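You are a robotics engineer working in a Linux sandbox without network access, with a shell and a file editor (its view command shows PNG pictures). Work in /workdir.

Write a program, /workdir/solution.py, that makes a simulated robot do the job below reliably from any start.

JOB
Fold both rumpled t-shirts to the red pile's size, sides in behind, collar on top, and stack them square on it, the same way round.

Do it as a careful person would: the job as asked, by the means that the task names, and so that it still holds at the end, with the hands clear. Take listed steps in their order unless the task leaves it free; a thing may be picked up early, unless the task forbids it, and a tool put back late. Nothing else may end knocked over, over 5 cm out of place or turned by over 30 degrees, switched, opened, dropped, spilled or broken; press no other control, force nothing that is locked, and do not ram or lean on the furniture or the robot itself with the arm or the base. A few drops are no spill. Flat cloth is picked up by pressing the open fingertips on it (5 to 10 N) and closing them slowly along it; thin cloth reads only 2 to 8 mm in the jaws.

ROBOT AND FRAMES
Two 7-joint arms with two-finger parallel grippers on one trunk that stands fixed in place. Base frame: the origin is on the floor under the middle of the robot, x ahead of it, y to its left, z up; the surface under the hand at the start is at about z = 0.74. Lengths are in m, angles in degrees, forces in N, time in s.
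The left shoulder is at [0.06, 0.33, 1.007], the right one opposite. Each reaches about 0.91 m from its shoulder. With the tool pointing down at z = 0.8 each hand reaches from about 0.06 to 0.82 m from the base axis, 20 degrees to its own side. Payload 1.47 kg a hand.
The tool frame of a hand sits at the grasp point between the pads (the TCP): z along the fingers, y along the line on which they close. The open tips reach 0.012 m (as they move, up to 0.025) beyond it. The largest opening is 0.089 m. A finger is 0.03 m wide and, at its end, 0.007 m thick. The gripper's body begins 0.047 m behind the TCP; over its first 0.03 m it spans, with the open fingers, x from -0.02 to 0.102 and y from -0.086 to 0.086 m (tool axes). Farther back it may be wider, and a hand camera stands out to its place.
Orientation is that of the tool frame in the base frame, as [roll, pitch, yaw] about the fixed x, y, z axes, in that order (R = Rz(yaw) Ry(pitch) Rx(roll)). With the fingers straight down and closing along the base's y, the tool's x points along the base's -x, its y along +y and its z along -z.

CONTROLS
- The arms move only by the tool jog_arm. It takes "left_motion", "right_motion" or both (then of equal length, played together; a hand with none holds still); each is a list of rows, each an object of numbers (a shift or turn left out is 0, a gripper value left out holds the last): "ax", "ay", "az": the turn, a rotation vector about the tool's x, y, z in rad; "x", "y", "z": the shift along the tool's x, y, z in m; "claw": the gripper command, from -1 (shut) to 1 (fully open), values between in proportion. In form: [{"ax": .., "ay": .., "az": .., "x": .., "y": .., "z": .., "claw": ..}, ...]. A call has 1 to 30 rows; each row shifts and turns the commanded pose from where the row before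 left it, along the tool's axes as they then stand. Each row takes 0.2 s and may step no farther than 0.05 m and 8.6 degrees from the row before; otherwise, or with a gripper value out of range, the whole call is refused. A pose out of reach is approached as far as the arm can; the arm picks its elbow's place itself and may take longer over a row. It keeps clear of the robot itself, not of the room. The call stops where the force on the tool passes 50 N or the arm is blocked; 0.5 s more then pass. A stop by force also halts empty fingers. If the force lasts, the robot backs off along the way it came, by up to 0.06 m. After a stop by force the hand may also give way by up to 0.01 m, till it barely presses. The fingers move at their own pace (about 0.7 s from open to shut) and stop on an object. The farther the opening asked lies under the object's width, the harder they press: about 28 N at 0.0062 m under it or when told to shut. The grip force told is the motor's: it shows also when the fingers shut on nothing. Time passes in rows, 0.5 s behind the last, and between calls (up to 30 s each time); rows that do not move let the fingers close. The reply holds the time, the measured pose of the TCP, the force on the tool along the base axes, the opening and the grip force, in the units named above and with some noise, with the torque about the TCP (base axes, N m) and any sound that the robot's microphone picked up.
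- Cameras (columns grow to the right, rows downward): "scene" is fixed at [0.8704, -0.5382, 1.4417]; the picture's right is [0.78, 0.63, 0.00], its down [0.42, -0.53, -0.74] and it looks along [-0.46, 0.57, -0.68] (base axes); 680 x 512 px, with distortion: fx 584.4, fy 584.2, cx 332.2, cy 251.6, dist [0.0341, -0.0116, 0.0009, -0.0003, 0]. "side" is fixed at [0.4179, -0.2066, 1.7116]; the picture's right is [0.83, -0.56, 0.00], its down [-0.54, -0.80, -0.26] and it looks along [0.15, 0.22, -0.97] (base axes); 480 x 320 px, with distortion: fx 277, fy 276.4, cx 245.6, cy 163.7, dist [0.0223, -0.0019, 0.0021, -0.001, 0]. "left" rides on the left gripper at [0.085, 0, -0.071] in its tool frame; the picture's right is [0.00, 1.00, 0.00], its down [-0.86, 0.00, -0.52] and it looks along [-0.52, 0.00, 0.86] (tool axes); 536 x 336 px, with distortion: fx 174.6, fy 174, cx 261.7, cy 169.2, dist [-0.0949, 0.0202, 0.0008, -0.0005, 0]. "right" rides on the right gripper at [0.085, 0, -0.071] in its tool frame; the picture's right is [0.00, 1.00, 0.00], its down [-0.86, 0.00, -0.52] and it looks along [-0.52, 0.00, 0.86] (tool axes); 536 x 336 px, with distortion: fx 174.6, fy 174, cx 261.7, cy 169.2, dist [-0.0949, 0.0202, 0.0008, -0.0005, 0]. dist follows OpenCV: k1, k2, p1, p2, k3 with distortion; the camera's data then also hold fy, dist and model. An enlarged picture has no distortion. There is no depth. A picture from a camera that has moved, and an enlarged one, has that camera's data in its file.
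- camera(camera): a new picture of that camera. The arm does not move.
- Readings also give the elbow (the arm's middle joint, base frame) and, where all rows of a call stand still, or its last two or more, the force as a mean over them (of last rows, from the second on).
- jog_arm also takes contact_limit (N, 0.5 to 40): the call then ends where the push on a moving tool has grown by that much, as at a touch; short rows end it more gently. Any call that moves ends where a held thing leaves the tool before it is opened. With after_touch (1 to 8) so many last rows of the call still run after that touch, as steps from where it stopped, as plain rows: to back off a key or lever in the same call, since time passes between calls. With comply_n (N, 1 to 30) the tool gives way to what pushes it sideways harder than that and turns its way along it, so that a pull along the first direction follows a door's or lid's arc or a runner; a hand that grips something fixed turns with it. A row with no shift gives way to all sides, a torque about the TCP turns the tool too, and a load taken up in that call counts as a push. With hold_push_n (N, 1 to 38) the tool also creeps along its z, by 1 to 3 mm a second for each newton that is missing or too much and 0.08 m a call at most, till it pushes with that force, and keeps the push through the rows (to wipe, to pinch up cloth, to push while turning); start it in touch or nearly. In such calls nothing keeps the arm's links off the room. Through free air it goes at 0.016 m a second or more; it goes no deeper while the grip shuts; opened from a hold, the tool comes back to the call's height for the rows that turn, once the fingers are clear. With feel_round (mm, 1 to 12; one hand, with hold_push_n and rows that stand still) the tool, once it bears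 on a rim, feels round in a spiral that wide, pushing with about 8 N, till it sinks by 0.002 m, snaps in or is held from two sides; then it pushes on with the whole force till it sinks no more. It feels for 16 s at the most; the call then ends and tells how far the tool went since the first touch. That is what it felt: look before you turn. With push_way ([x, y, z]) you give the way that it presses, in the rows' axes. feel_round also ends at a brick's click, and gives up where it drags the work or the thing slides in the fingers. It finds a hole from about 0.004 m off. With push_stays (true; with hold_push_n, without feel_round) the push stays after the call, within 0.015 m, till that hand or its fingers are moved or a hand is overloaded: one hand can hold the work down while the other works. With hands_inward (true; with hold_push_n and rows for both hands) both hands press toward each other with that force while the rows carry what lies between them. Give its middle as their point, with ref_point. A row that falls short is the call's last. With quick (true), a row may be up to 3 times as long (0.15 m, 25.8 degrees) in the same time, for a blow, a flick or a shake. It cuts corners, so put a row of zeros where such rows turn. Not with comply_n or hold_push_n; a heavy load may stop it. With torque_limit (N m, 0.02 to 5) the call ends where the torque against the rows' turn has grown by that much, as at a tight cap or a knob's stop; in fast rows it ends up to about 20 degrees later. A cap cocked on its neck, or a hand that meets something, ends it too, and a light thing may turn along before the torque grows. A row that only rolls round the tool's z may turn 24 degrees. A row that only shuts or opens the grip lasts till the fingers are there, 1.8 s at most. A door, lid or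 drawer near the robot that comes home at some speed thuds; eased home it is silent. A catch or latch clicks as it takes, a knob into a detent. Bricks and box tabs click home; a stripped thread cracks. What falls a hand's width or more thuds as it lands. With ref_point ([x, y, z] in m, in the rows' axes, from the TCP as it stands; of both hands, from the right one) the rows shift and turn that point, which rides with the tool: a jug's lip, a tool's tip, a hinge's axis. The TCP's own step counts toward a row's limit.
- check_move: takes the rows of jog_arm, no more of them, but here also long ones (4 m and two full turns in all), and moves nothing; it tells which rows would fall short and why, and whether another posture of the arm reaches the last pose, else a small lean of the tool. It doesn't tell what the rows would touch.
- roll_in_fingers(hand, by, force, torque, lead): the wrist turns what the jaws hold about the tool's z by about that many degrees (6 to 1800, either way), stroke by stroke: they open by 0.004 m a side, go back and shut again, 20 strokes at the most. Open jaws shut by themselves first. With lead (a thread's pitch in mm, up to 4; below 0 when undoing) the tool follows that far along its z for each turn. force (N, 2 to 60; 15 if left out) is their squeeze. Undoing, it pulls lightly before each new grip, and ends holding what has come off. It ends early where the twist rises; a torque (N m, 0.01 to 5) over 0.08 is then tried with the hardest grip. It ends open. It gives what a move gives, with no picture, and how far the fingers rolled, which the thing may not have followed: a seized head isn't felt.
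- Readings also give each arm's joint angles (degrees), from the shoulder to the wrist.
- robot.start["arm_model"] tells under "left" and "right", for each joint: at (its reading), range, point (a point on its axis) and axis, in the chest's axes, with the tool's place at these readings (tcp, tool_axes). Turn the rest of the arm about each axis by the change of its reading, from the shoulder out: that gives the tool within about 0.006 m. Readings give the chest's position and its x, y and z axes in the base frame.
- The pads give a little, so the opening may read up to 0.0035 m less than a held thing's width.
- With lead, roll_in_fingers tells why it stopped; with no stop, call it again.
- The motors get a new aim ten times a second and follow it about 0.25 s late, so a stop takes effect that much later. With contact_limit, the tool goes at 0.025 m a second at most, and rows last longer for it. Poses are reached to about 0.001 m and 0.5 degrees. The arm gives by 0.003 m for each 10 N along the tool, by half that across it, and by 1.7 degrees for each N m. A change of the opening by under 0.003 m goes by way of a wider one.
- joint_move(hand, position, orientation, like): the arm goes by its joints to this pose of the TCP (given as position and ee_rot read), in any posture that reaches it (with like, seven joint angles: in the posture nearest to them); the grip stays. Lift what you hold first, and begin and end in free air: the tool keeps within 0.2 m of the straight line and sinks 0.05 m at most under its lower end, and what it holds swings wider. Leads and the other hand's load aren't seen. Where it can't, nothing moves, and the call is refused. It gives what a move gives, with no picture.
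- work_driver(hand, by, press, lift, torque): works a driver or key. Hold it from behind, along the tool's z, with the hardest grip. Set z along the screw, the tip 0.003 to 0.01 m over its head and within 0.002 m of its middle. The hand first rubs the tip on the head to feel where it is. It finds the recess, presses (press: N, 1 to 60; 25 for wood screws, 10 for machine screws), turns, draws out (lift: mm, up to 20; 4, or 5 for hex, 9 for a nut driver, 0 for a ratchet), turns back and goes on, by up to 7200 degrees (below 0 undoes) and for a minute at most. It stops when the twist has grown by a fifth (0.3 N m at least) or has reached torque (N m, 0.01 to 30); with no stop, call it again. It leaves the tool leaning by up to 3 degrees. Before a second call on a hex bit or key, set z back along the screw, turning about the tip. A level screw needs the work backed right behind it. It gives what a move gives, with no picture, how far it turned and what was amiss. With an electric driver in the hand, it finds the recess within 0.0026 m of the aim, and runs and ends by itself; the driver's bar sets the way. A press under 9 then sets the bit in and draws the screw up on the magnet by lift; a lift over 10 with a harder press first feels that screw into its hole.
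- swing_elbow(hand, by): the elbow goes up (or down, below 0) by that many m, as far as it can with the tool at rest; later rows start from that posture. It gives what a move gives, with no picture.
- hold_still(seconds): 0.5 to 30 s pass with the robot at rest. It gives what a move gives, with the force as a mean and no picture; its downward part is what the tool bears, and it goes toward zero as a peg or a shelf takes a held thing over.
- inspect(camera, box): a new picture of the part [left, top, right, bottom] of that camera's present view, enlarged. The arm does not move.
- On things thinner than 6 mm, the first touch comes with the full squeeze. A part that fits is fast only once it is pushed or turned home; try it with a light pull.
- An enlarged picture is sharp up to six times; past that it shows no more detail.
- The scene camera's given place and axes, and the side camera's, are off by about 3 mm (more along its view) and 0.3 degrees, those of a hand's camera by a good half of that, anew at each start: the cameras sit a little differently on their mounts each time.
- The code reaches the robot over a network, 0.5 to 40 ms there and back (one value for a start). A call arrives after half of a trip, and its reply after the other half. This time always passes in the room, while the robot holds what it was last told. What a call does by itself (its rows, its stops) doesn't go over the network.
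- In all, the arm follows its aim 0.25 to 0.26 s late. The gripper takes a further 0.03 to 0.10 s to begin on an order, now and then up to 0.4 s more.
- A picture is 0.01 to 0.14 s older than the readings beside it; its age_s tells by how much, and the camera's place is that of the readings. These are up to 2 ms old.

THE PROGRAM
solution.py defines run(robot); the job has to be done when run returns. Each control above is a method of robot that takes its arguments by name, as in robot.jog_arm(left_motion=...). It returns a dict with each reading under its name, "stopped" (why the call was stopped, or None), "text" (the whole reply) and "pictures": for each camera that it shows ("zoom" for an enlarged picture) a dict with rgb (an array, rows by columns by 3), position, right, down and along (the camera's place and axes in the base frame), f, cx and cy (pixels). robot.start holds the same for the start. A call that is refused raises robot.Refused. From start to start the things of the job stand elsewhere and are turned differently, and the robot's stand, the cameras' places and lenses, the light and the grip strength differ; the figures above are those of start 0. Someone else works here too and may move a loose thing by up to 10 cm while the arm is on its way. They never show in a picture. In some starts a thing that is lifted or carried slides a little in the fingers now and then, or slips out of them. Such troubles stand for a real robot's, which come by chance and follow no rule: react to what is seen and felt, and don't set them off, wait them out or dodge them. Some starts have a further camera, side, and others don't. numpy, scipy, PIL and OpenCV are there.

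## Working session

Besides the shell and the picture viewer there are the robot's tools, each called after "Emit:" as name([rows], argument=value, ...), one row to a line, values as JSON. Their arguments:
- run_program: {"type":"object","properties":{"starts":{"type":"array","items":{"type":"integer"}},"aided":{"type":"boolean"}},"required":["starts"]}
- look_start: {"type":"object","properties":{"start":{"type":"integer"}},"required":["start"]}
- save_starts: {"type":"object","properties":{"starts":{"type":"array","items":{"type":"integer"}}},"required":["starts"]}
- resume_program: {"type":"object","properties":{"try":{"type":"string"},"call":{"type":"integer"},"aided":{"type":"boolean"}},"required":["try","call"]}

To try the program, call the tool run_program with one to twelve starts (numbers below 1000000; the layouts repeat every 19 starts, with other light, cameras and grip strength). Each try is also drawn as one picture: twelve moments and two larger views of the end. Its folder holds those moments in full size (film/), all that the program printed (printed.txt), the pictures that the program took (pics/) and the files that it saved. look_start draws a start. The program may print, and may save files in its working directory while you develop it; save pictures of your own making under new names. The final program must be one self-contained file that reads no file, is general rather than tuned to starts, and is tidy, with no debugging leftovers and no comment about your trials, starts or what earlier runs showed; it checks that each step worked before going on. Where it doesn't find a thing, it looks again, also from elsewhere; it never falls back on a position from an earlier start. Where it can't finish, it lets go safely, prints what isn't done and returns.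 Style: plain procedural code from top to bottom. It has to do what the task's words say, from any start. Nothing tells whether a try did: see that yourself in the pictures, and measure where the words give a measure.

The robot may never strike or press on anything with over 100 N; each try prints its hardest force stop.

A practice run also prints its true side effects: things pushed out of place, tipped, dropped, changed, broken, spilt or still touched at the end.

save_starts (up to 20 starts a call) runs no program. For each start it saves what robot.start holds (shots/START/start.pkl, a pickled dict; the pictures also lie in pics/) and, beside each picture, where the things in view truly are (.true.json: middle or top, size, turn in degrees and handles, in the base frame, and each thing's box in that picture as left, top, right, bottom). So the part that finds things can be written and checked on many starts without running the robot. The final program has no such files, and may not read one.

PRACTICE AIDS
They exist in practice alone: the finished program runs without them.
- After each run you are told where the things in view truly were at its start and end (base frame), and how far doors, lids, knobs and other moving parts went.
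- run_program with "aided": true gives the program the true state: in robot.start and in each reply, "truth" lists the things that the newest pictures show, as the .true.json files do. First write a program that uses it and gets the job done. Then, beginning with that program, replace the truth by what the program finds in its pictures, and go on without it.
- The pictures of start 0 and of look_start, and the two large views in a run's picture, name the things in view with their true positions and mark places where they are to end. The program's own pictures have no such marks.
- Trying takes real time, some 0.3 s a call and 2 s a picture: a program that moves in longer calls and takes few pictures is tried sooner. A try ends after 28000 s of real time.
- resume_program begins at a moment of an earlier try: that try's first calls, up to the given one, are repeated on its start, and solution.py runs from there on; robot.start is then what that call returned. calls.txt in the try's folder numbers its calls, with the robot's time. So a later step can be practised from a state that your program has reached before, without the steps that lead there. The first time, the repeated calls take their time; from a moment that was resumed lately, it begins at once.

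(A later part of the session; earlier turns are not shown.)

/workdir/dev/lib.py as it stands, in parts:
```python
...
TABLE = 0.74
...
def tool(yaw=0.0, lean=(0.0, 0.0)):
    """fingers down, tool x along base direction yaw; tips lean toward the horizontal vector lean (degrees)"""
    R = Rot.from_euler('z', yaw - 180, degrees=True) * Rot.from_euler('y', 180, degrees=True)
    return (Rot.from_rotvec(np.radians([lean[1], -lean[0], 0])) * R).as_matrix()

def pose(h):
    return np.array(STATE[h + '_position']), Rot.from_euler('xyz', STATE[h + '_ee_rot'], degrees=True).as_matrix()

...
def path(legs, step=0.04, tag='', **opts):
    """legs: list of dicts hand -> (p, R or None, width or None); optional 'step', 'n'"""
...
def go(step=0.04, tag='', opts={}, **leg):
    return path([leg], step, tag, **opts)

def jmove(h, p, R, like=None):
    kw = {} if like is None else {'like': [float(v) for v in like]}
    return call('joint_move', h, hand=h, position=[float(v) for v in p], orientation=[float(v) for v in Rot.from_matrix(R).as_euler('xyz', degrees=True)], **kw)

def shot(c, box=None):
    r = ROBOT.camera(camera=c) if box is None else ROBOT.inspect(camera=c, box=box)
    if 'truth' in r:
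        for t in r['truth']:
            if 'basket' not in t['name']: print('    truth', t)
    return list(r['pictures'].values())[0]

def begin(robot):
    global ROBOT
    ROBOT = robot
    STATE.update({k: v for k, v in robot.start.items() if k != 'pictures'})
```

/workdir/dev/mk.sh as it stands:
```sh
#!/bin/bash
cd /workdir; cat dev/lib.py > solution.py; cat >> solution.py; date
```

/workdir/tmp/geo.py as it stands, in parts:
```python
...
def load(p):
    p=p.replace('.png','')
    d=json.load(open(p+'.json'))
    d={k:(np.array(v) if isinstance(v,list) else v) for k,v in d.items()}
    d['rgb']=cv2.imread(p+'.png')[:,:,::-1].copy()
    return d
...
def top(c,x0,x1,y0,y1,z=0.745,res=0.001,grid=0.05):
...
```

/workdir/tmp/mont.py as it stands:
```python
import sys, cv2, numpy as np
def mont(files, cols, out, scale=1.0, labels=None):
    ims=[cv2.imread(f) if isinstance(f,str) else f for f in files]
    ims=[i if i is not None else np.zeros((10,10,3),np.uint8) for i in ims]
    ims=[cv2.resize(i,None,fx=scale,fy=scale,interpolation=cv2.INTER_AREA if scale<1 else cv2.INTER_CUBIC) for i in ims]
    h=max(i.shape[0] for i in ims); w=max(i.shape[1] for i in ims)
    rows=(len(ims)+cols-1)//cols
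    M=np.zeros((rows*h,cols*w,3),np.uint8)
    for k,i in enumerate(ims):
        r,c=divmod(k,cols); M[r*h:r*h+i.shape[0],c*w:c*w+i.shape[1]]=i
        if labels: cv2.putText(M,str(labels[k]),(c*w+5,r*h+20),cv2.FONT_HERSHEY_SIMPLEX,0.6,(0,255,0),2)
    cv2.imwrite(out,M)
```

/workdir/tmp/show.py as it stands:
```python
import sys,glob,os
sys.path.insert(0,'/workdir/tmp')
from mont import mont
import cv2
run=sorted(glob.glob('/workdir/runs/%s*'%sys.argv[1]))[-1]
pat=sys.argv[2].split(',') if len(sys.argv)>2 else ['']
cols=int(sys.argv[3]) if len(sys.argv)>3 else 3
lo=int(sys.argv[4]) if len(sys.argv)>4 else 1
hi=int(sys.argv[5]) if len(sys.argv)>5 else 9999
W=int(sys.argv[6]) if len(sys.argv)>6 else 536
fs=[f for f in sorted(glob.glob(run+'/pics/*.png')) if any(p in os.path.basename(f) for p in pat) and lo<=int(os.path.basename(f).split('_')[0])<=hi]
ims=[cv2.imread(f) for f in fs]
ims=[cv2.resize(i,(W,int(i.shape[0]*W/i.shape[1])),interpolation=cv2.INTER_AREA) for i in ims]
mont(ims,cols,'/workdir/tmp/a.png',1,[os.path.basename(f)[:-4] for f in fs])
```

View /workdir/tmp/a.png

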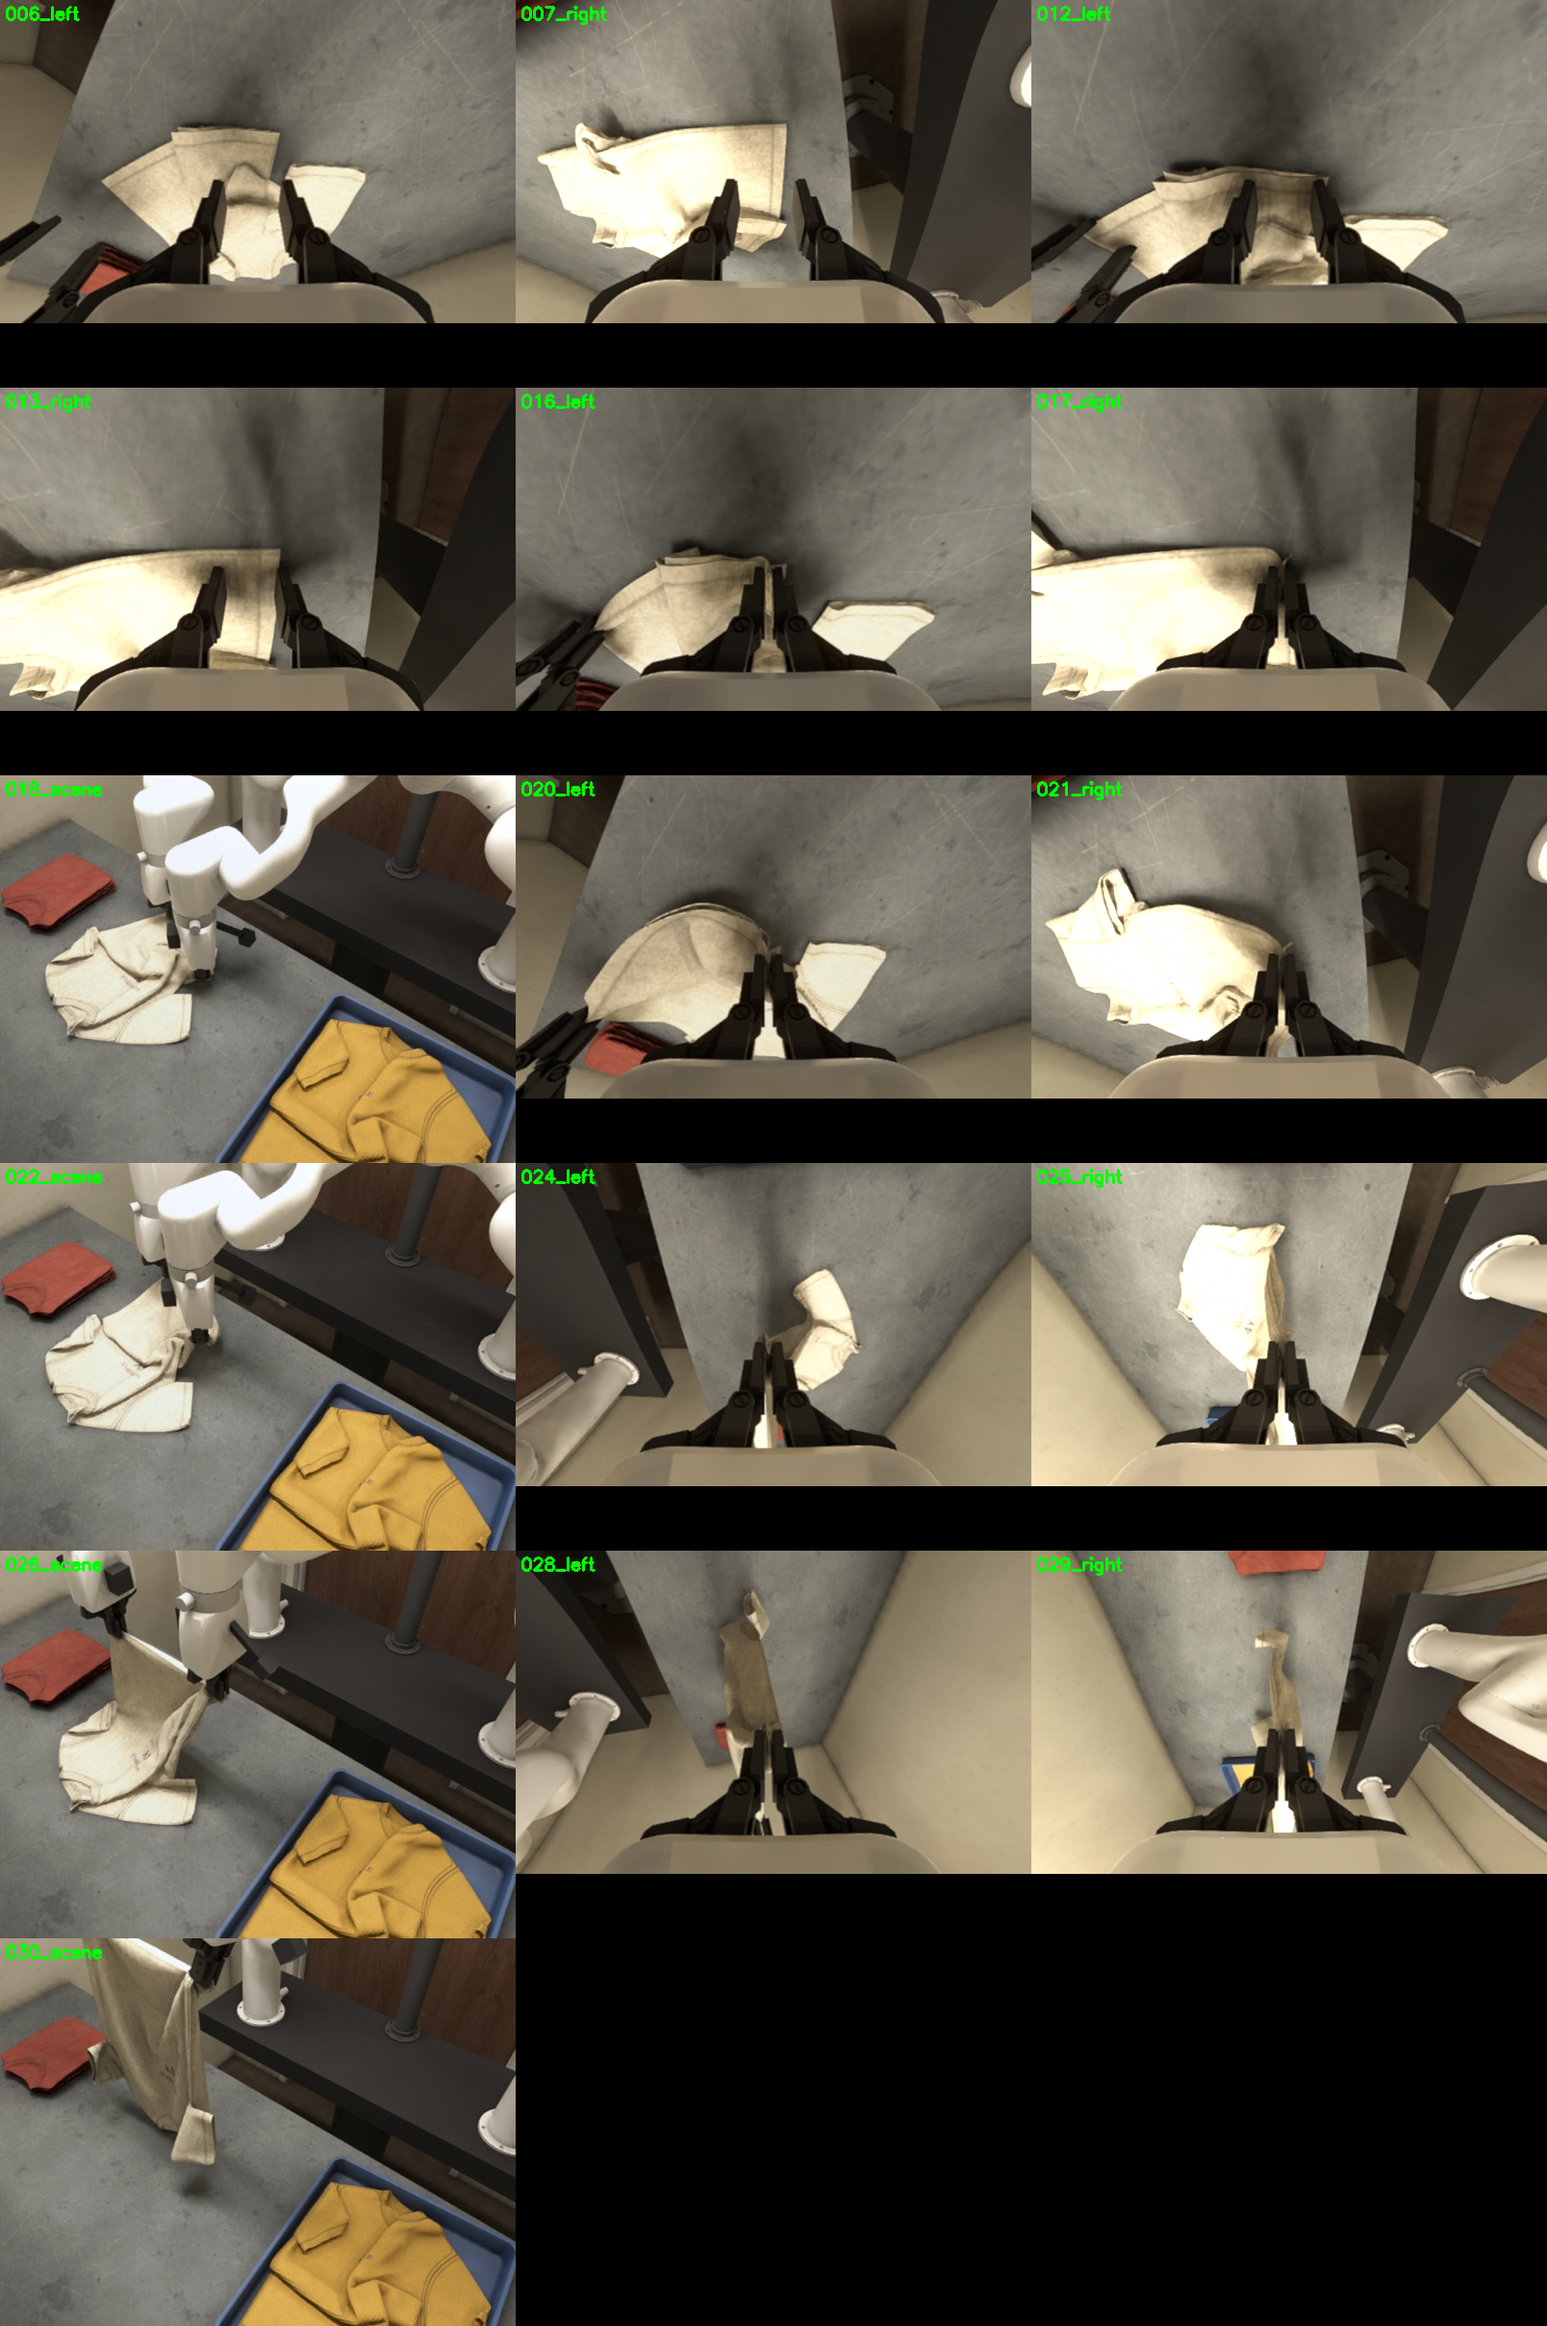

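```bash
cd /workdir; which gcc cc g++ clang tcc; python3 -c "import numba" ; pip list 2>/dev/null | head -30; dev/mk.sh <<'E'

def run(robot):
    begin(robot)
    go(left=([0.36, -0.05, 1.18], tool(90), 0.0), right=([0.36, -0.30, 1.18], tool(270), 0.0), step=0.03)
    shot('scene')
    go(left=([0.36, -0.045, 1.18],), right=([0.36, -0.305, 1.18],), step=0.03)
    path([dict(left=([0.33, -0.045, 1.13],), right=([0.33, -0.305, 1.13],)),
          dict(left=([0.55, -0.045, 0.90], tool(90, (15, -10))), right=([0.55, -0.305, 0.90], tool(270, (15, 0)))),
          dict(left=([0.72, -0.045, 0.79], tool(90, (25, -10))), right=([0.72, -0.305, 0.79], tool(270, (25, 0)))),
          dict(left=([0.75, -0.045, 0.775],), right=([0.75, -0.305, 0.775],))], step=0.04)
    shot('scene')
    path([dict(left=(None, None, 0.03), right=(None, None, 0.03), n=2), dict(left=([0.74, -0.03, 0.85],), right=([0.75, -0.305, 0.85],)),
          dict(left=([0.5, 0.2, 1.05], tool(90), 0.089), right=([0.55, -0.2, 1.1], tool(270), 0.089))])
    shot('scene')
    go(right=([0.55, -0.2, 1.1], tool(270, (0, -25))))
    shot('right'); shot('right', [150, 30, 380, 260])
E
```

```text
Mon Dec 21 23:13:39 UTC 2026which: no gcc in (/usr/local/sbin:/usr/local/bin:/usr/sbin:/usr/bin:/sbin:/bin)
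which: no cc in (/usr/local/sbin:/usr/local/bin:/usr/sbin:/usr/bin:/sbin:/bin)
which: no g++ in (/usr/local/sbin:/usr/local/bin:/usr/sbin:/usr/bin:/sbin:/bin)
which: no clang in (/usr/local/sbin:/usr/local/bin:/usr/sbin:/usr/bin:/sbin:/bin)
which: no tcc in (/usr/local/sbin:/usr/local/bin:/usr/sbin:/usr/bin:/sbin:/bin)
Traceback (most recent call last):
  File "<string>", line 1, in <module>
    import numba
ModuleNotFoundError: No module named 'numba'
```

Emit:
resume_program(try="004_start4", call=26, aided=true)

```text
start 4: the program ran to its end; ended at 46 s after 10 calls; force stops 0; side effects: none; picture: runs/005_start4/film.png
truly, at the start (base frame, m): yellow t-shirt middle [0.532, 0.259, 0.753]; cream t-shirt middle [0.557, -0.258, 0.751]; sample basket middle [0.547, 0.279, 0.765], turned -85.0 degrees
truly, at the end (base frame, m): yellow t-shirt middle [0.532, 0.259, 0.753]; cream t-shirt middle [0.583, -0.176, 0.746]; sample basket middle [0.547, 0.279, 0.765], turned -85.0 degrees
0.0] F=[-0.2, 0.9, 0.4] w=0.0038 g=24 q=[-18, 47, 22, 94, -42, 20, 120]
    truth {'name': 'yellow t-shirt', 'centre': [0.532, 0.259, 0.753], 'corners': [[0.723, 0.147, 0.747], [0.651, 0.399, 0.747], [0.423, 0.411, 0.749], [0.404, 0.116, 0.753]], 'top_z': 0.787}
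    truth {'name': 'cream t-shirt', 'centre': [0.582, -0.178, 0.747], 'corners': [[0.769, -0.328, 0.746], [0.772, -0.035, 0.745], [0.481, 0.043, 0.748], [0.457, -0.372, 0.746]], 'top_z': 0.77}
    truth {'name': 'folded red t-shirt', 'centre': [0.516, -0.575, 0.771], 'size': [0.189, 0.229, 0.021], 'yaw': -89.0, 'tilt': 0, 'foot_top_z': [0.761, 0.782]}
    truth {'name': 'folded red t-shirt', 'centre': [0.515, -0.583, 0.75], 'size': [0.189, 0.229, 0.021], 'yaw': -91.0, 'tilt': 0, 'foot_top_z': [0.738, 0.762]}
jog_arm  rows=14 t=44.8 real=34.3
    l p=[0.4974, 0.1985, 1.0491] rot=[179.9, -0.2, 90.3] F=[-0.2, 0.4, -0.6] w=0.0888 g=0 q=[-86, 15, 111, 108, -14, 78, 119]
    r p=[0.5496, -0.2007, 1.0985] rot=[-179.9, -0.3, -89.9] F=[-0.2, -0.1, -0.6] w=0.0884 g=0 q=[-27, 8, 46, 88, -6, 86, 109]
    truth {'name': 'yellow t-shirt', 'centre': [0.532, 0.259, 0.753], 'corners': [[0.723, 0.147, 0.747], [0.651, 0.399, 0.747], [0.423, 0.411, 0.749], [0.404, 0.116, 0.753]], 'top_z': 0.787}
    truth {'name': 'cream t-shirt', 'centre': [0.583, -0.176, 0.746], 'corners': [[0.797, -0.302, 0.755], [0.779, -0.037, 0.752], [0.481, 0.043, 0.748], [0.459, -0.372, 0.746]], 'top_z': 0.77}
jog_arm  rows=3 t=45.9 real=2.0
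    l p=[0.4974, 0.1986, 1.0492] rot=[179.8, -0.2, 90.4] F=[-0.4, -0.3, 0.7] w=0.0888 g=0 q=[-87, 15, 111, 108, -14, 78, 119]
    r p=[0.5502, -0.2005, 1.1006] rot=[179.9, -24.5, -90.1] F=[0.8, -0.5, 0.5] w=0.0885 g=0 q=[-11, 19, 48, 78, -34, 103, 123]
    truth {'name': 'yellow t-shirt', 'centre': [0.532, 0.259, 0.753], 'corners': [[0.723, 0.147, 0.747], [0.651, 0.399, 0.747], [0.423, 0.411, 0.749], [0.404, 0.116, 0.753]], 'top_z': 0.787}
    truth {'name': 'cream t-shirt', 'centre': [0.583, -0.176, 0.746], 'corners': [[0.797, -0.302, 0.755], [0.779, -0.037, 0.752], [0.481, 0.043, 0.748], [0.459, -0.372, 0.746]], 'top_z': 0.77}
    truth {'name': 'yellow t-shirt', 'centre': [0.532, 0.259, 0.753], 'corners': [[0.723, 0.147, 0.747], [0.651, 0.399, 0.747], [0.423, 0.411, 0.749], [0.404, 0.116, 0.753]], 'top_z': 0.787}
    truth {'name': 'cream t-shirt', 'centre': [0.583, -0.176, 0.746], 'corners': [[0.797, -0.302, 0.755], [0.779, -0.037, 0.752], [0.481, 0.043, 0.748], [0.459, -0.372, 0.746]], 'top_z': 0.77}
```

```bash
cd /workdir; grep -v truth runs/005_start4/printed.txt; cat runs/005_start4/calls.txt | tail -12; python3 tmp/show.py 005 "" 3 31
```

```text
jog_arm  rows=5 t=34.8 real=18.6
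    l p=[0.3597, -0.0498, 1.1804] rot=[179.7, 0.1, 90.0] F=[1.2, -0.7, -0.7] w=0.0049 g=5 q=[-68, -16, 105, 74, 15, 101, 131]
    r p=[0.3603, -0.2993, 1.1807] rot=[179.8, -0.1, -89.8] F=[-0.1, 0.6, -0.1] w=0.0043 g=24 q=[-35, -34, 24, 108, 13, 103, 79]
jog_arm  rows=1 t=35.6 real=7.5
    l p=[0.3601, -0.0455, 1.1794] rot=[179.8, 0.1, 90.0] F=[0.8, -0.8, -0.9] w=0.0049 g=4 q=[-66, -14, 104, 75, 14, 101, 131]
    r p=[0.3597, -0.3046, 1.1795] rot=[179.8, -0.1, -90.2] F=[-0.3, 1.5, -0.9] w=0.0043 g=24 q=[-35, -34, 24, 108, 13, 103, 79]
jog_arm  rows=17 t=40.2 real=56.2
    l p=[0.7505, -0.0448, 0.775] rot=[154.9, 9.8, 87.7] F=[-0.9, -0.8, 0.3] w=0.0044 g=5 q=[-128, -70, 139, 60, 51, 37, 97]
    r p=[0.7514, -0.3057, 0.7765] rot=[-155.0, 0.1, -90.0] F=[-0.2, 0.9, 0.4] w=0.0038 g=24 q=[-18, 47, 22, 94, -42, 20, 120]
jog_arm  rows=14 t=44.8 real=34.3
    l p=[0.4974, 0.1985, 1.0491] rot=[179.9, -0.2, 90.3] F=[-0.2, 0.4, -0.6] w=0.0888 g=0 q=[-86, 15, 111, 108, -14, 78, 119]
    r p=[0.5496, -0.2007, 1.0985] rot=[-179.9, -0.3, -89.9] F=[-0.2, -0.1, -0.6] w=0.0884 g=0 q=[-27, 8, 46, 88, -6, 86, 109]
jog_arm  rows=3 t=45.9 real=2.0
    l p=[0.4974, 0.1986, 1.0492] rot=[179.8, -0.2, 90.4] F=[-0.4, -0.3, 0.7] w=0.0888 g=0 q=[-87, 15, 111, 108, -14, 78, 119]
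    r p=[0.5502, -0.2005, 1.1006] rot=[179.9, -24.5, -90.1] F=[0.8, -0.5, 0.5] w=0.0885 g=0 q=[-11, 19, 48, 78, -34, 103, 123]
25 33.0 s camera
26 33.0 s camera
27 34.8 s jog_arm
28 34.8 s camera
29 35.6 s jog_arm
30 40.2 s jog_arm
31 40.3 s camera
32 44.8 s jog_arm
33 44.8 s camera
34 45.9 s jog_arm
35 46.0 s camera
36 46.0 s inspect
```

View /workdir/tmp/a.png

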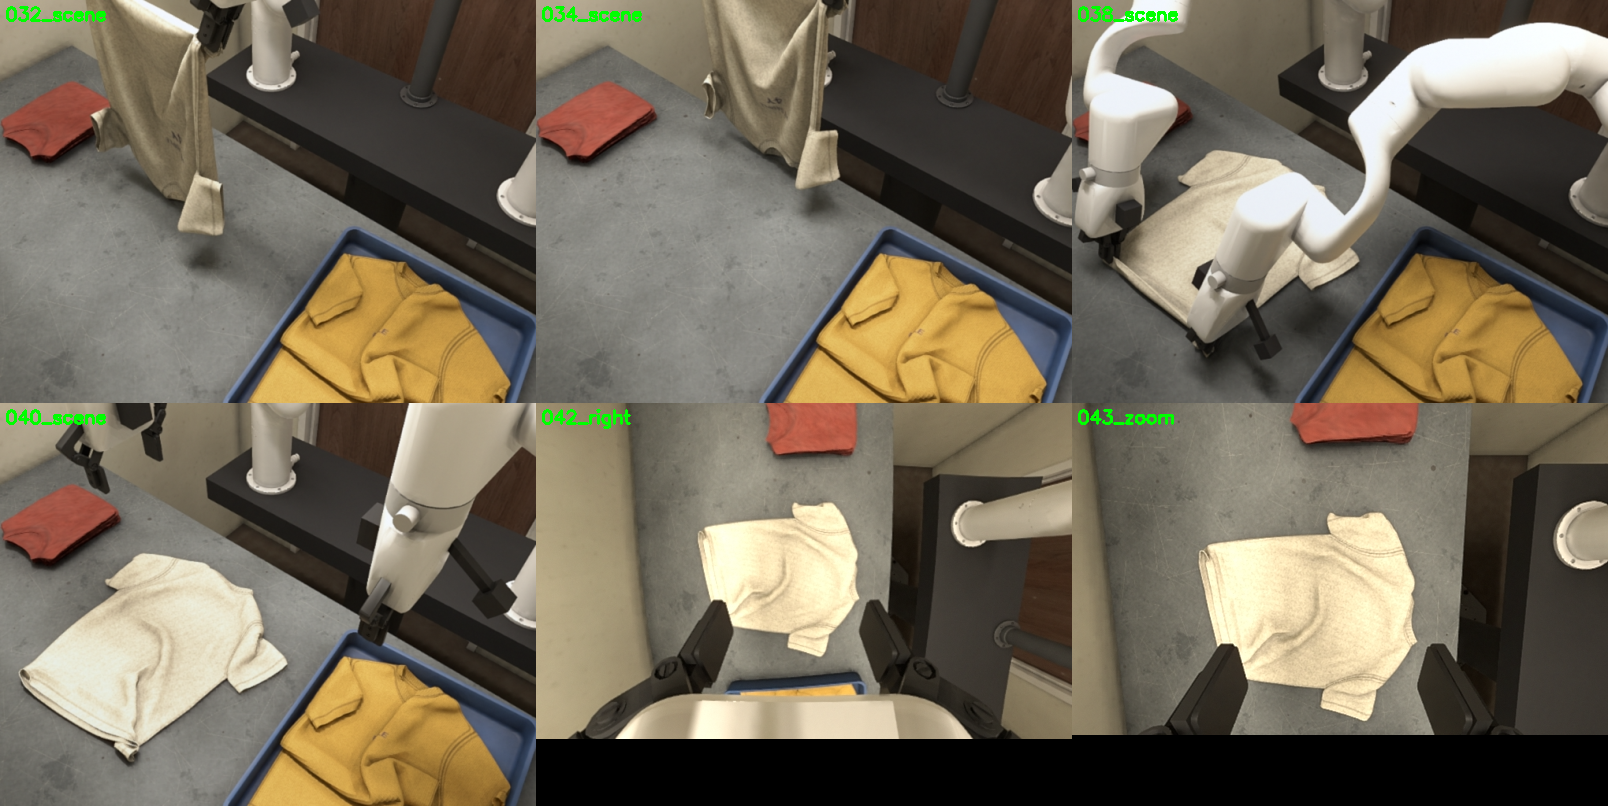

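```bash
cd /workdir; python3 -c "
import sys; sys.path.insert(0,'tmp')
from geo import *
p='runs/005_start4/pics/'
a=top(load(p+'043_zoom'),0.3,0.85,-0.45,0.1,0.745,0.0007)
b=top(load(p+'040_scene'),0.3,0.85,-0.45,0.1,0.745,0.0007)
mont([a,b],2,'tmp/a.png')
ims=[]
for i in range(19):
    c=load(f'shots/{i}/pics/000_right'); ims.append(top(c,0.1,1.1,-0.9,0.7,0.74,0.004,0.1))
mont(ims,4,'tmp/b.png',1,list(range(19)))
"
```

```text
(no output)
```

View /workdir/tmp/a.png

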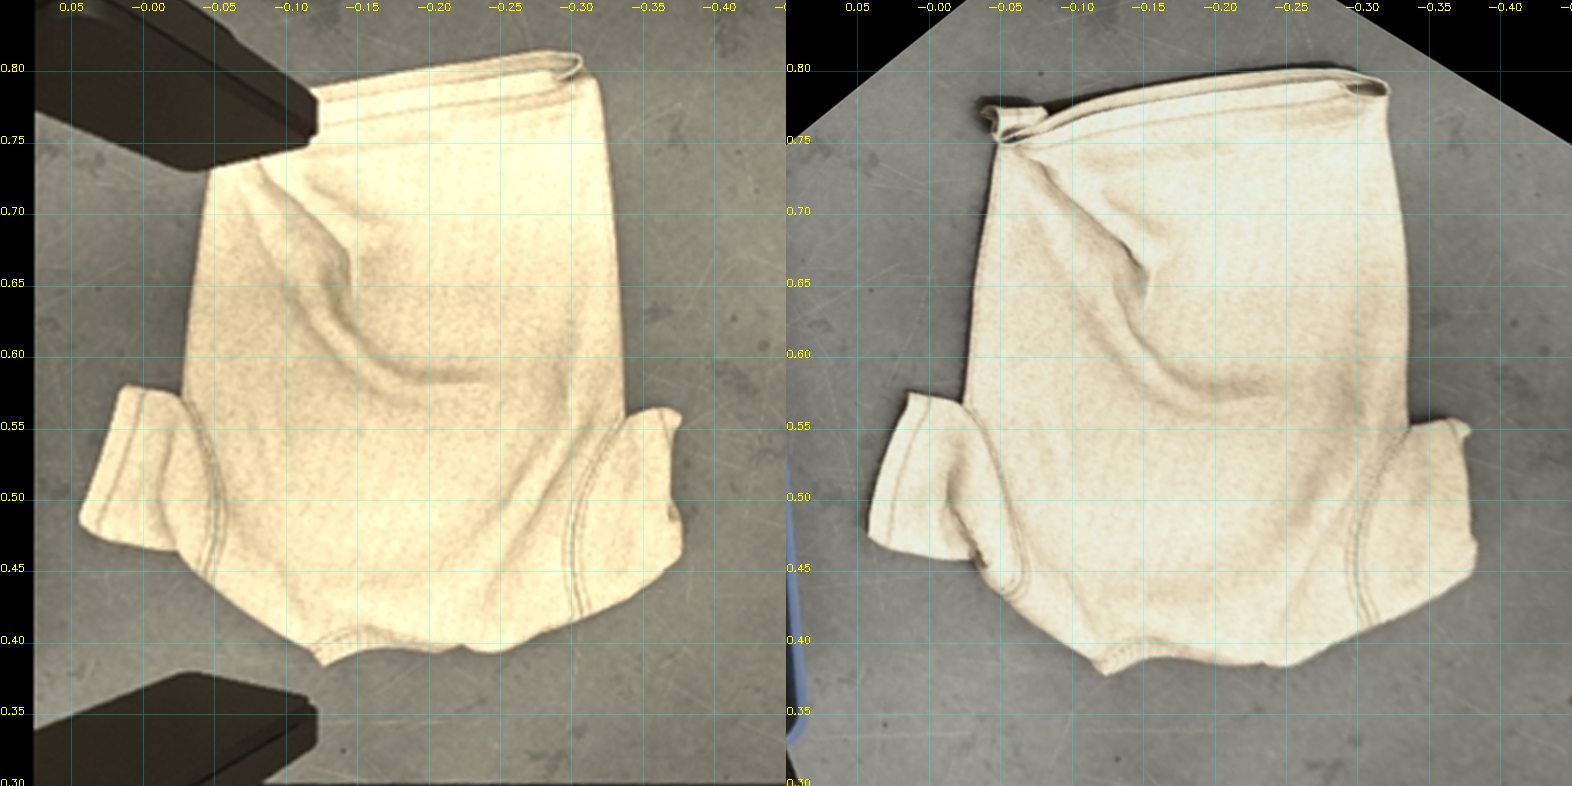

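View /workdir/tmp/b.png

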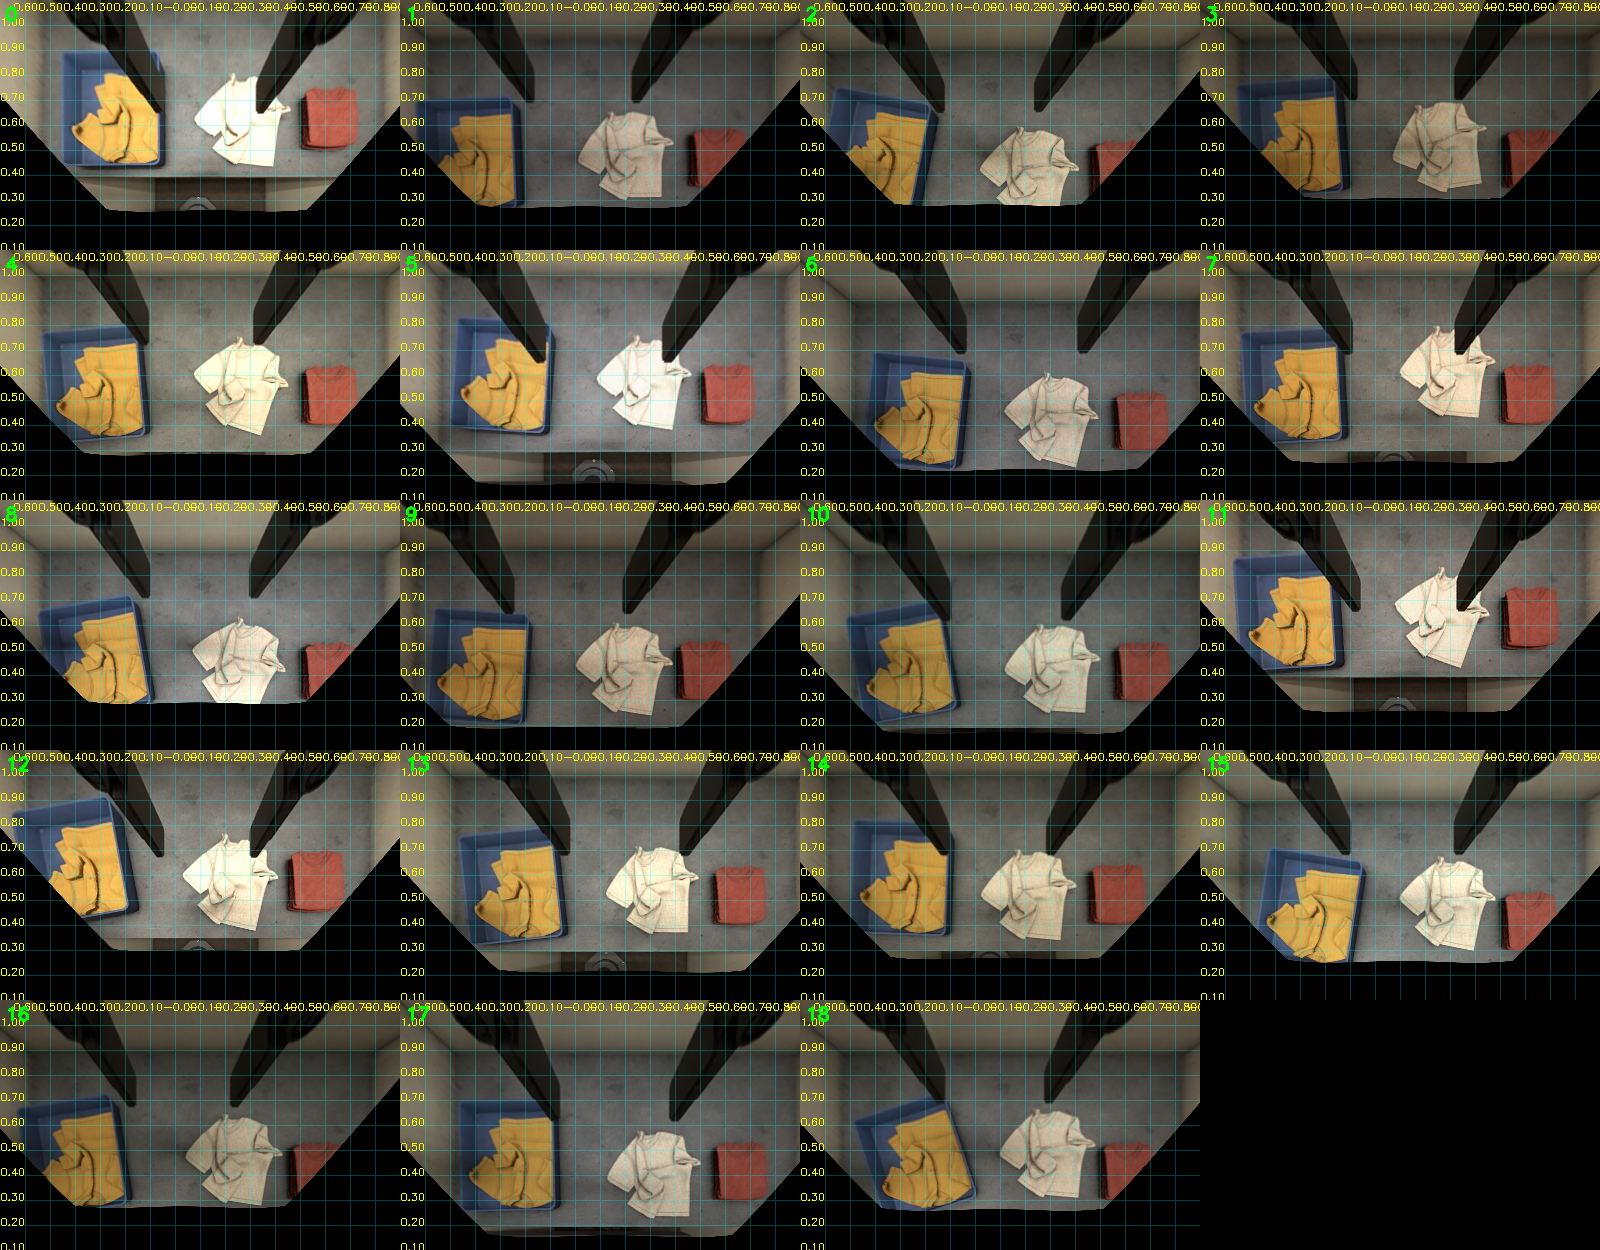

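Emit:
save_starts(starts=[23,42,61,80,19,38])

```text
shots/23: start.pkl, pics/000_scene.true.json, pics/000_right.true.json, pics/000_left.true.json, pics/000_side.true.json
shots/42: start.pkl, pics/000_scene.true.json, pics/000_right.true.json, pics/000_left.true.json, pics/000_side.true.json
shots/61: start.pkl, pics/000_scene.true.json, pics/000_right.true.json, pics/000_left.true.json, pics/000_side.true.json
shots/80: start.pkl, pics/000_scene.true.json, pics/000_right.true.json, pics/000_left.true.json, pics/000_side.true.json
shots/19: start.pkl, pics/000_scene.true.json, pics/000_right.true.json, pics/000_left.true.json, pics/000_side.true.json
shots/38: start.pkl, pics/000_scene.true.json, pics/000_right.true.json, pics/000_left.true.json, pics/000_side.true.json
```

```bash
cd /workdir; python3 -c "
import json,pickle,glob
for i in [4,23,42,61,80,0,19,38]:
    th={}
    for f in glob.glob(f'shots/{i}/pics/*.true.json'):
        for t in json.load(open(f))['things']:
            t.pop('box',None); th[t['name']]=t
    d=pickle.load(open(f'shots/{i}/start.pkl','rb'))
    print(i,d['left_position'],d['right_position'],{k:(v['f'],v['position'].round(2).tolist(),v['rgb'].shape) for k,v in d['pictures'].items()})
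    print('   ',th['cream t-shirt'])
"
```

```text
4 [0.4133, 0.2082, 1.0931] [0.4805, -0.0964, 1.0541] {'scene': (615.3, [0.88, 0.31, 1.5], (512, 680, 3)), 'right': (174.6, [0.4, -0.1, 1.12], (336, 536, 3)), 'left': (174.6, [0.33, 0.21, 1.16], (336, 536, 3)), 'side': (297.8, [0.48, -0.11, 1.73], (320, 480, 3))}
    {'name': 'cream t-shirt', 'centre': [0.557, -0.258, 0.751], 'corners': [[0.74, -0.236, 0.757], [0.486, -0.116, 0.742], [0.361, -0.338, 0.743], [0.673, -0.403, 0.748]], 'top_z': 0.795}
23 [0.4205, 0.1935, 1.0085] [0.4466, -0.1216, 1.042] {'scene': (491.7, [0.66, 0.4, 1.57], (512, 680, 3)), 'right': (174.6, [0.36, -0.12, 1.11], (336, 536, 3)), 'left': (174.6, [0.33, 0.19, 1.08], (336, 536, 3)), 'side': (409.9, [0.84, -0.7, 1.13], (320, 480, 3))}
    {'name': 'cream t-shirt', 'centre': [0.557, -0.258, 0.751], 'corners': [[0.741, -0.236, 0.757], [0.486, -0.116, 0.742], [0.361, -0.337, 0.743], [0.673, -0.403, 0.748]], 'top_z': 0.795}
42 [0.4093, 0.2161, 1.03] [0.4429, -0.1341, 0.987] {'scene': (692.6, [0.16, -0.7, 1.31], (512, 680, 3)), 'right': (174.6, [0.36, -0.13, 1.06], (336, 536, 3)), 'left': (174.6, [0.32, 0.22, 1.1], (336, 536, 3)), 'side': (387.6, [0.88, -0.64, 1.21], (320, 480, 3))}
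    {'name': 'cream t-shirt', 'centre': [0.557, -0.258, 0.751], 'corners': [[0.741, -0.236, 0.757], [0.486, -0.116, 0.742], [0.361, -0.337, 0.743], [0.673, -0.403, 0.748]], 'top_z': 0.795}
61 [0.4112, 0.2119, 1.0725] [0.4476, -0.1171, 0.9975] {'scene': (575.6, [0.86, -0.38, 1.52], (512, 680, 3)), 'right': (174.6, [0.36, -0.12, 1.07], (336, 536, 3)), 'left': (174.6, [0.33, 0.21, 1.14], (336, 536, 3)), 'side': (436.2, [-0.01, -0.71, 1.06], (320, 480, 3))}
    {'name': 'cream t-shirt', 'centre': [0.557, -0.258, 0.751], 'corners': [[0.74, -0.236, 0.757], [0.486, -0.116, 0.742], [0.361, -0.338, 0.743], [0.673, -0.403, 0.748]], 'top_z': 0.795}
80 [0.4569, 0.2766, 0.9882] [0.4448, -0.1272, 1.0063] {'scene': (560.8, [0.77, -0.59, 1.38], (512, 680, 3)), 'right': (174.6, [0.36, -0.13, 1.08], (336, 536, 3)), 'left': (174.6, [0.37, 0.28, 1.06], (336, 536, 3)), 'side': (436.2, [0.8, -0.08, 2.01], (320, 480, 3))}
    {'name': 'cream t-shirt', 'centre': [0.557, -0.258, 0.751], 'corners': [[0.74, -0.236, 0.757], [0.486, -0.116, 0.742], [0.361, -0.338, 0.743], [0.673, -0.403, 0.748]], 'top_z': 0.795}
0 [0.4217, 0.1909, 1.0497] [0.4429, -0.1346, 1.0075] {'scene': (584.4, [0.87, -0.54, 1.44], (512, 680, 3)), 'right': (174.6, [0.36, -0.13, 1.08], (336, 536, 3)), 'left': (174.6, [0.34, 0.19, 1.12], (336, 536, 3)), 'side': (277.0, [0.42, -0.21, 1.71], (320, 480, 3))}
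    {'name': 'cream t-shirt', 'centre': [0.611, -0.268, 0.751], 'corners': [[0.785, -0.208, 0.757], [0.511, -0.145, 0.742], [0.436, -0.388, 0.743], [0.756, -0.385, 0.748]], 'top_z': 0.795}
19 [0.3824, 0.2604, 1.0935] [0.4442, -0.13, 0.9992] {'scene': (514.2, [0.86, -0.44, 1.53], (512, 680, 3)), 'right': (174.6, [0.36, -0.13, 1.07], (336, 536, 3)), 'left': (174.6, [0.3, 0.26, 1.17], (336, 536, 3)), 'side': (368.7, [0.54, 0.04, 1.73], (320, 480, 3))}
    {'name': 'cream t-shirt', 'centre': [0.611, -0.268, 0.751], 'corners': [[0.785, -0.208, 0.757], [0.511, -0.145, 0.742], [0.436, -0.388, 0.743], [0.756, -0.385, 0.748]], 'top_z': 0.795}
38 [0.399, 0.2348, 1.0937] [0.378, -0.1017, 1.0795] {'scene': (586.7, [0.92, 0.27, 1.55], (512, 680, 3)), 'right': (174.6, [0.29, -0.1, 1.15], (336, 536, 3)), 'left': (174.6, [0.31, 0.24, 1.16], (336, 536, 3)), 'side': (416.3, [0.91, -0.7, 1.12], (320, 480, 3))}
    {'name': 'cream t-shirt', 'centre': [0.611, -0.268, 0.751], 'corners': [[0.786, -0.208, 0.757], [0.511, -0.145, 0.742], [0.436, -0.388, 0.743], [0.756, -0.385, 0.748]], 'top_z': 0.795}
```

```bash
cd /workdir; cat >> dev/lib.py <<'E'

def unit(deg):
    return np.array([np.cos(np.radians(deg)), np.sin(np.radians(deg))])

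def seed(h, p, yaw):
    s = 1 if h == 'left' else -1
    az = np.degrees(np.arctan2(p[1] - 0.33 * s, p[0] - 0.06))
    return [-s * az, 10, 0, 90, 0, 80, (s * (yaw - az) + 180) % 360 - 180]

def fly(h, p, yaw, lean=(0, 0)):
    return jmove(h, p, tool(yaw, lean), seed(h, p, yaw))

def tipz(R, floor=TABLE):
    """TCP height at which the lowest corner of the shut tips meets the floor"""
    return floor + 0.025 * abs(R[2, 2]) + 0.010 * abs(R[2, 0])

def pinch(w=0.035, press=0.0005, n=5, **hands):
    """hands: h=(xy, R)"""
    path([{h: ([*xy, tipz(R) + 0.04], R, w) for h, (xy, R) in hands.items()}], tag='above')
    path([{h: ([*xy, tipz(R) + 0.008],) for h, (xy, R) in hands.items()},
          dict({h: ([*xy, tipz(R) - press],) for h, (xy, R) in hands.items()}, n=2)], tag='press')
    path([dict({h: ([*xy, tipz(R) - press + 0.002], None, (w, 0.0)) for h, (xy, R) in hands.items()}, n=n)], tag='shut')

def overview(x=0.55, y=-0.2):
    path([dict(left=([0.45, 0.25, 1.05], None, 0.089), right=([x, y, 1.1], None, 0.089))])
    fly('right', [x - 0.03, y, 1.12], 181, (-15, 0))
    shot('right', [150, 20, 380, 220]); shot('scene')
E
dev/mk.sh <<'E'

def run(robot):
    begin(robot)
    v = {615.3: 1, 491.7: 2, 575.6: 3}[round(robot.start['pictures']['scene']['f'], 1)]
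    print('variant', v, time.time())
    if v == 1:
        fly('left', [0.55, 0.05, 0.95], 0)
        fly('right', [0.40, -0.25, 0.98], -53)
        pinch(left=([0.599, -0.088], tool(0)))
        go(left=([0.63, -0.06, 0.80], tool(20, (-10, -15))))
        pinch(right=([0.468, -0.137], tool(-53)))
        shot('scene')
        path([dict(left=([0.60, -0.03, 0.95], tool(50)), right=([0.44, -0.18, 0.90], tool(20))),
              dict(left=([0.42, -0.03, 1.20], tool(90)), right=([0.42, -0.335, 1.115], tool(90)))])
        shot('scene'); shot('right')
        path([dict(left=([0.32, -0.03, 1.20],), right=([0.32, -0.335, 1.115],)),
              dict(left=([0.55, -0.03, 0.96], tool(90, (10, -10))), right=([0.55, -0.335, 0.875], tool(90, (10, 0)))),
              dict(left=([0.77, -0.03, 0.775], tool(90, (25, -10))), right=([0.685, -0.335, 0.775], tool(90, (25, 0))))])
        shot('scene')
    if v == 2:
        fly('left', [0.6, -0.05, 0.95], 110, (10, -10))
        fly('right', [0.65, -0.38, 0.95], 250)
        Rl = tool(125, 25 * unit(-50))
        pinch(left=([0.680, -0.185], Rl), right=([0.675, -0.385], tool(245)))
        shot('scene')
        path([dict(left=([0.6, -0.1, 1.0], tool(90, (10, -15))), right=([0.6, -0.33, 1.0], tool(270))),
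              dict(left=([0.4, -0.07, 1.18], tool(90)), right=([0.4, -0.31, 1.18], tool(270)))])
        shot('scene'); shot('right')
        path([dict(left=([0.32, -0.07, 1.15],), right=([0.32, -0.31, 1.15],)),
              dict(left=([0.55, -0.07, 0.90], tool(90, (15, -10))), right=([0.55, -0.31, 0.90], tool(270, (15, 0)))),
              dict(left=([0.73, -0.07, 0.775], tool(90, (25, -10))), right=([0.73, -0.31, 0.775], tool(270, (25, 0))))])
        shot('scene')
    if v == 3:
        fly('left', [0.45, 0.0, 0.95], 40)
        fly('right', [0.39, -0.318, 0.95], 252)
        pinch(left=([0.482, -0.150], tool(40)), right=([0.381, -0.321], tool(252)))
        shot('scene')
        path([dict(left=([0.5, -0.07, 1.0], tool(90)), right=([0.5, -0.31, 1.0], tool(270))),
              dict(left=([0.36, -0.045, 1.2], tool(90)), right=([0.36, -0.305, 1.2], tool(270)))])
        shot('scene'); shot('right')
        path([dict(left=([0.26, -0.045, 1.2],), right=([0.26, -0.305, 1.2],)), dict(left=([0.26, -0.045, 1.05],), right=([0.26, -0.305, 1.05],)),
              dict(left=([0.55, -0.045, 0.85], tool(90, (15, -10))), right=([0.55, -0.305, 0.85], tool(270, (15, 0)))),
              dict(left=([0.75, -0.045, 0.775], tool(90, (25, -10))), right=([0.75, -0.305, 0.775], tool(270, (25, 0))))])
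        shot('scene')
    p, q = pose('left')[0], pose('right')[0]
    path([dict(left=(p + [0.002, 0, 0], None, 0.03), right=(q + [0.002, 0, 0], None, 0.03), n=2), dict(left=(p + [0, 0.01, 0.07],), right=(q + [0.01, 0, 0.07],))])
    overview()
    print('end', time.time())
E
```

```text
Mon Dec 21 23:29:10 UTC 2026
```

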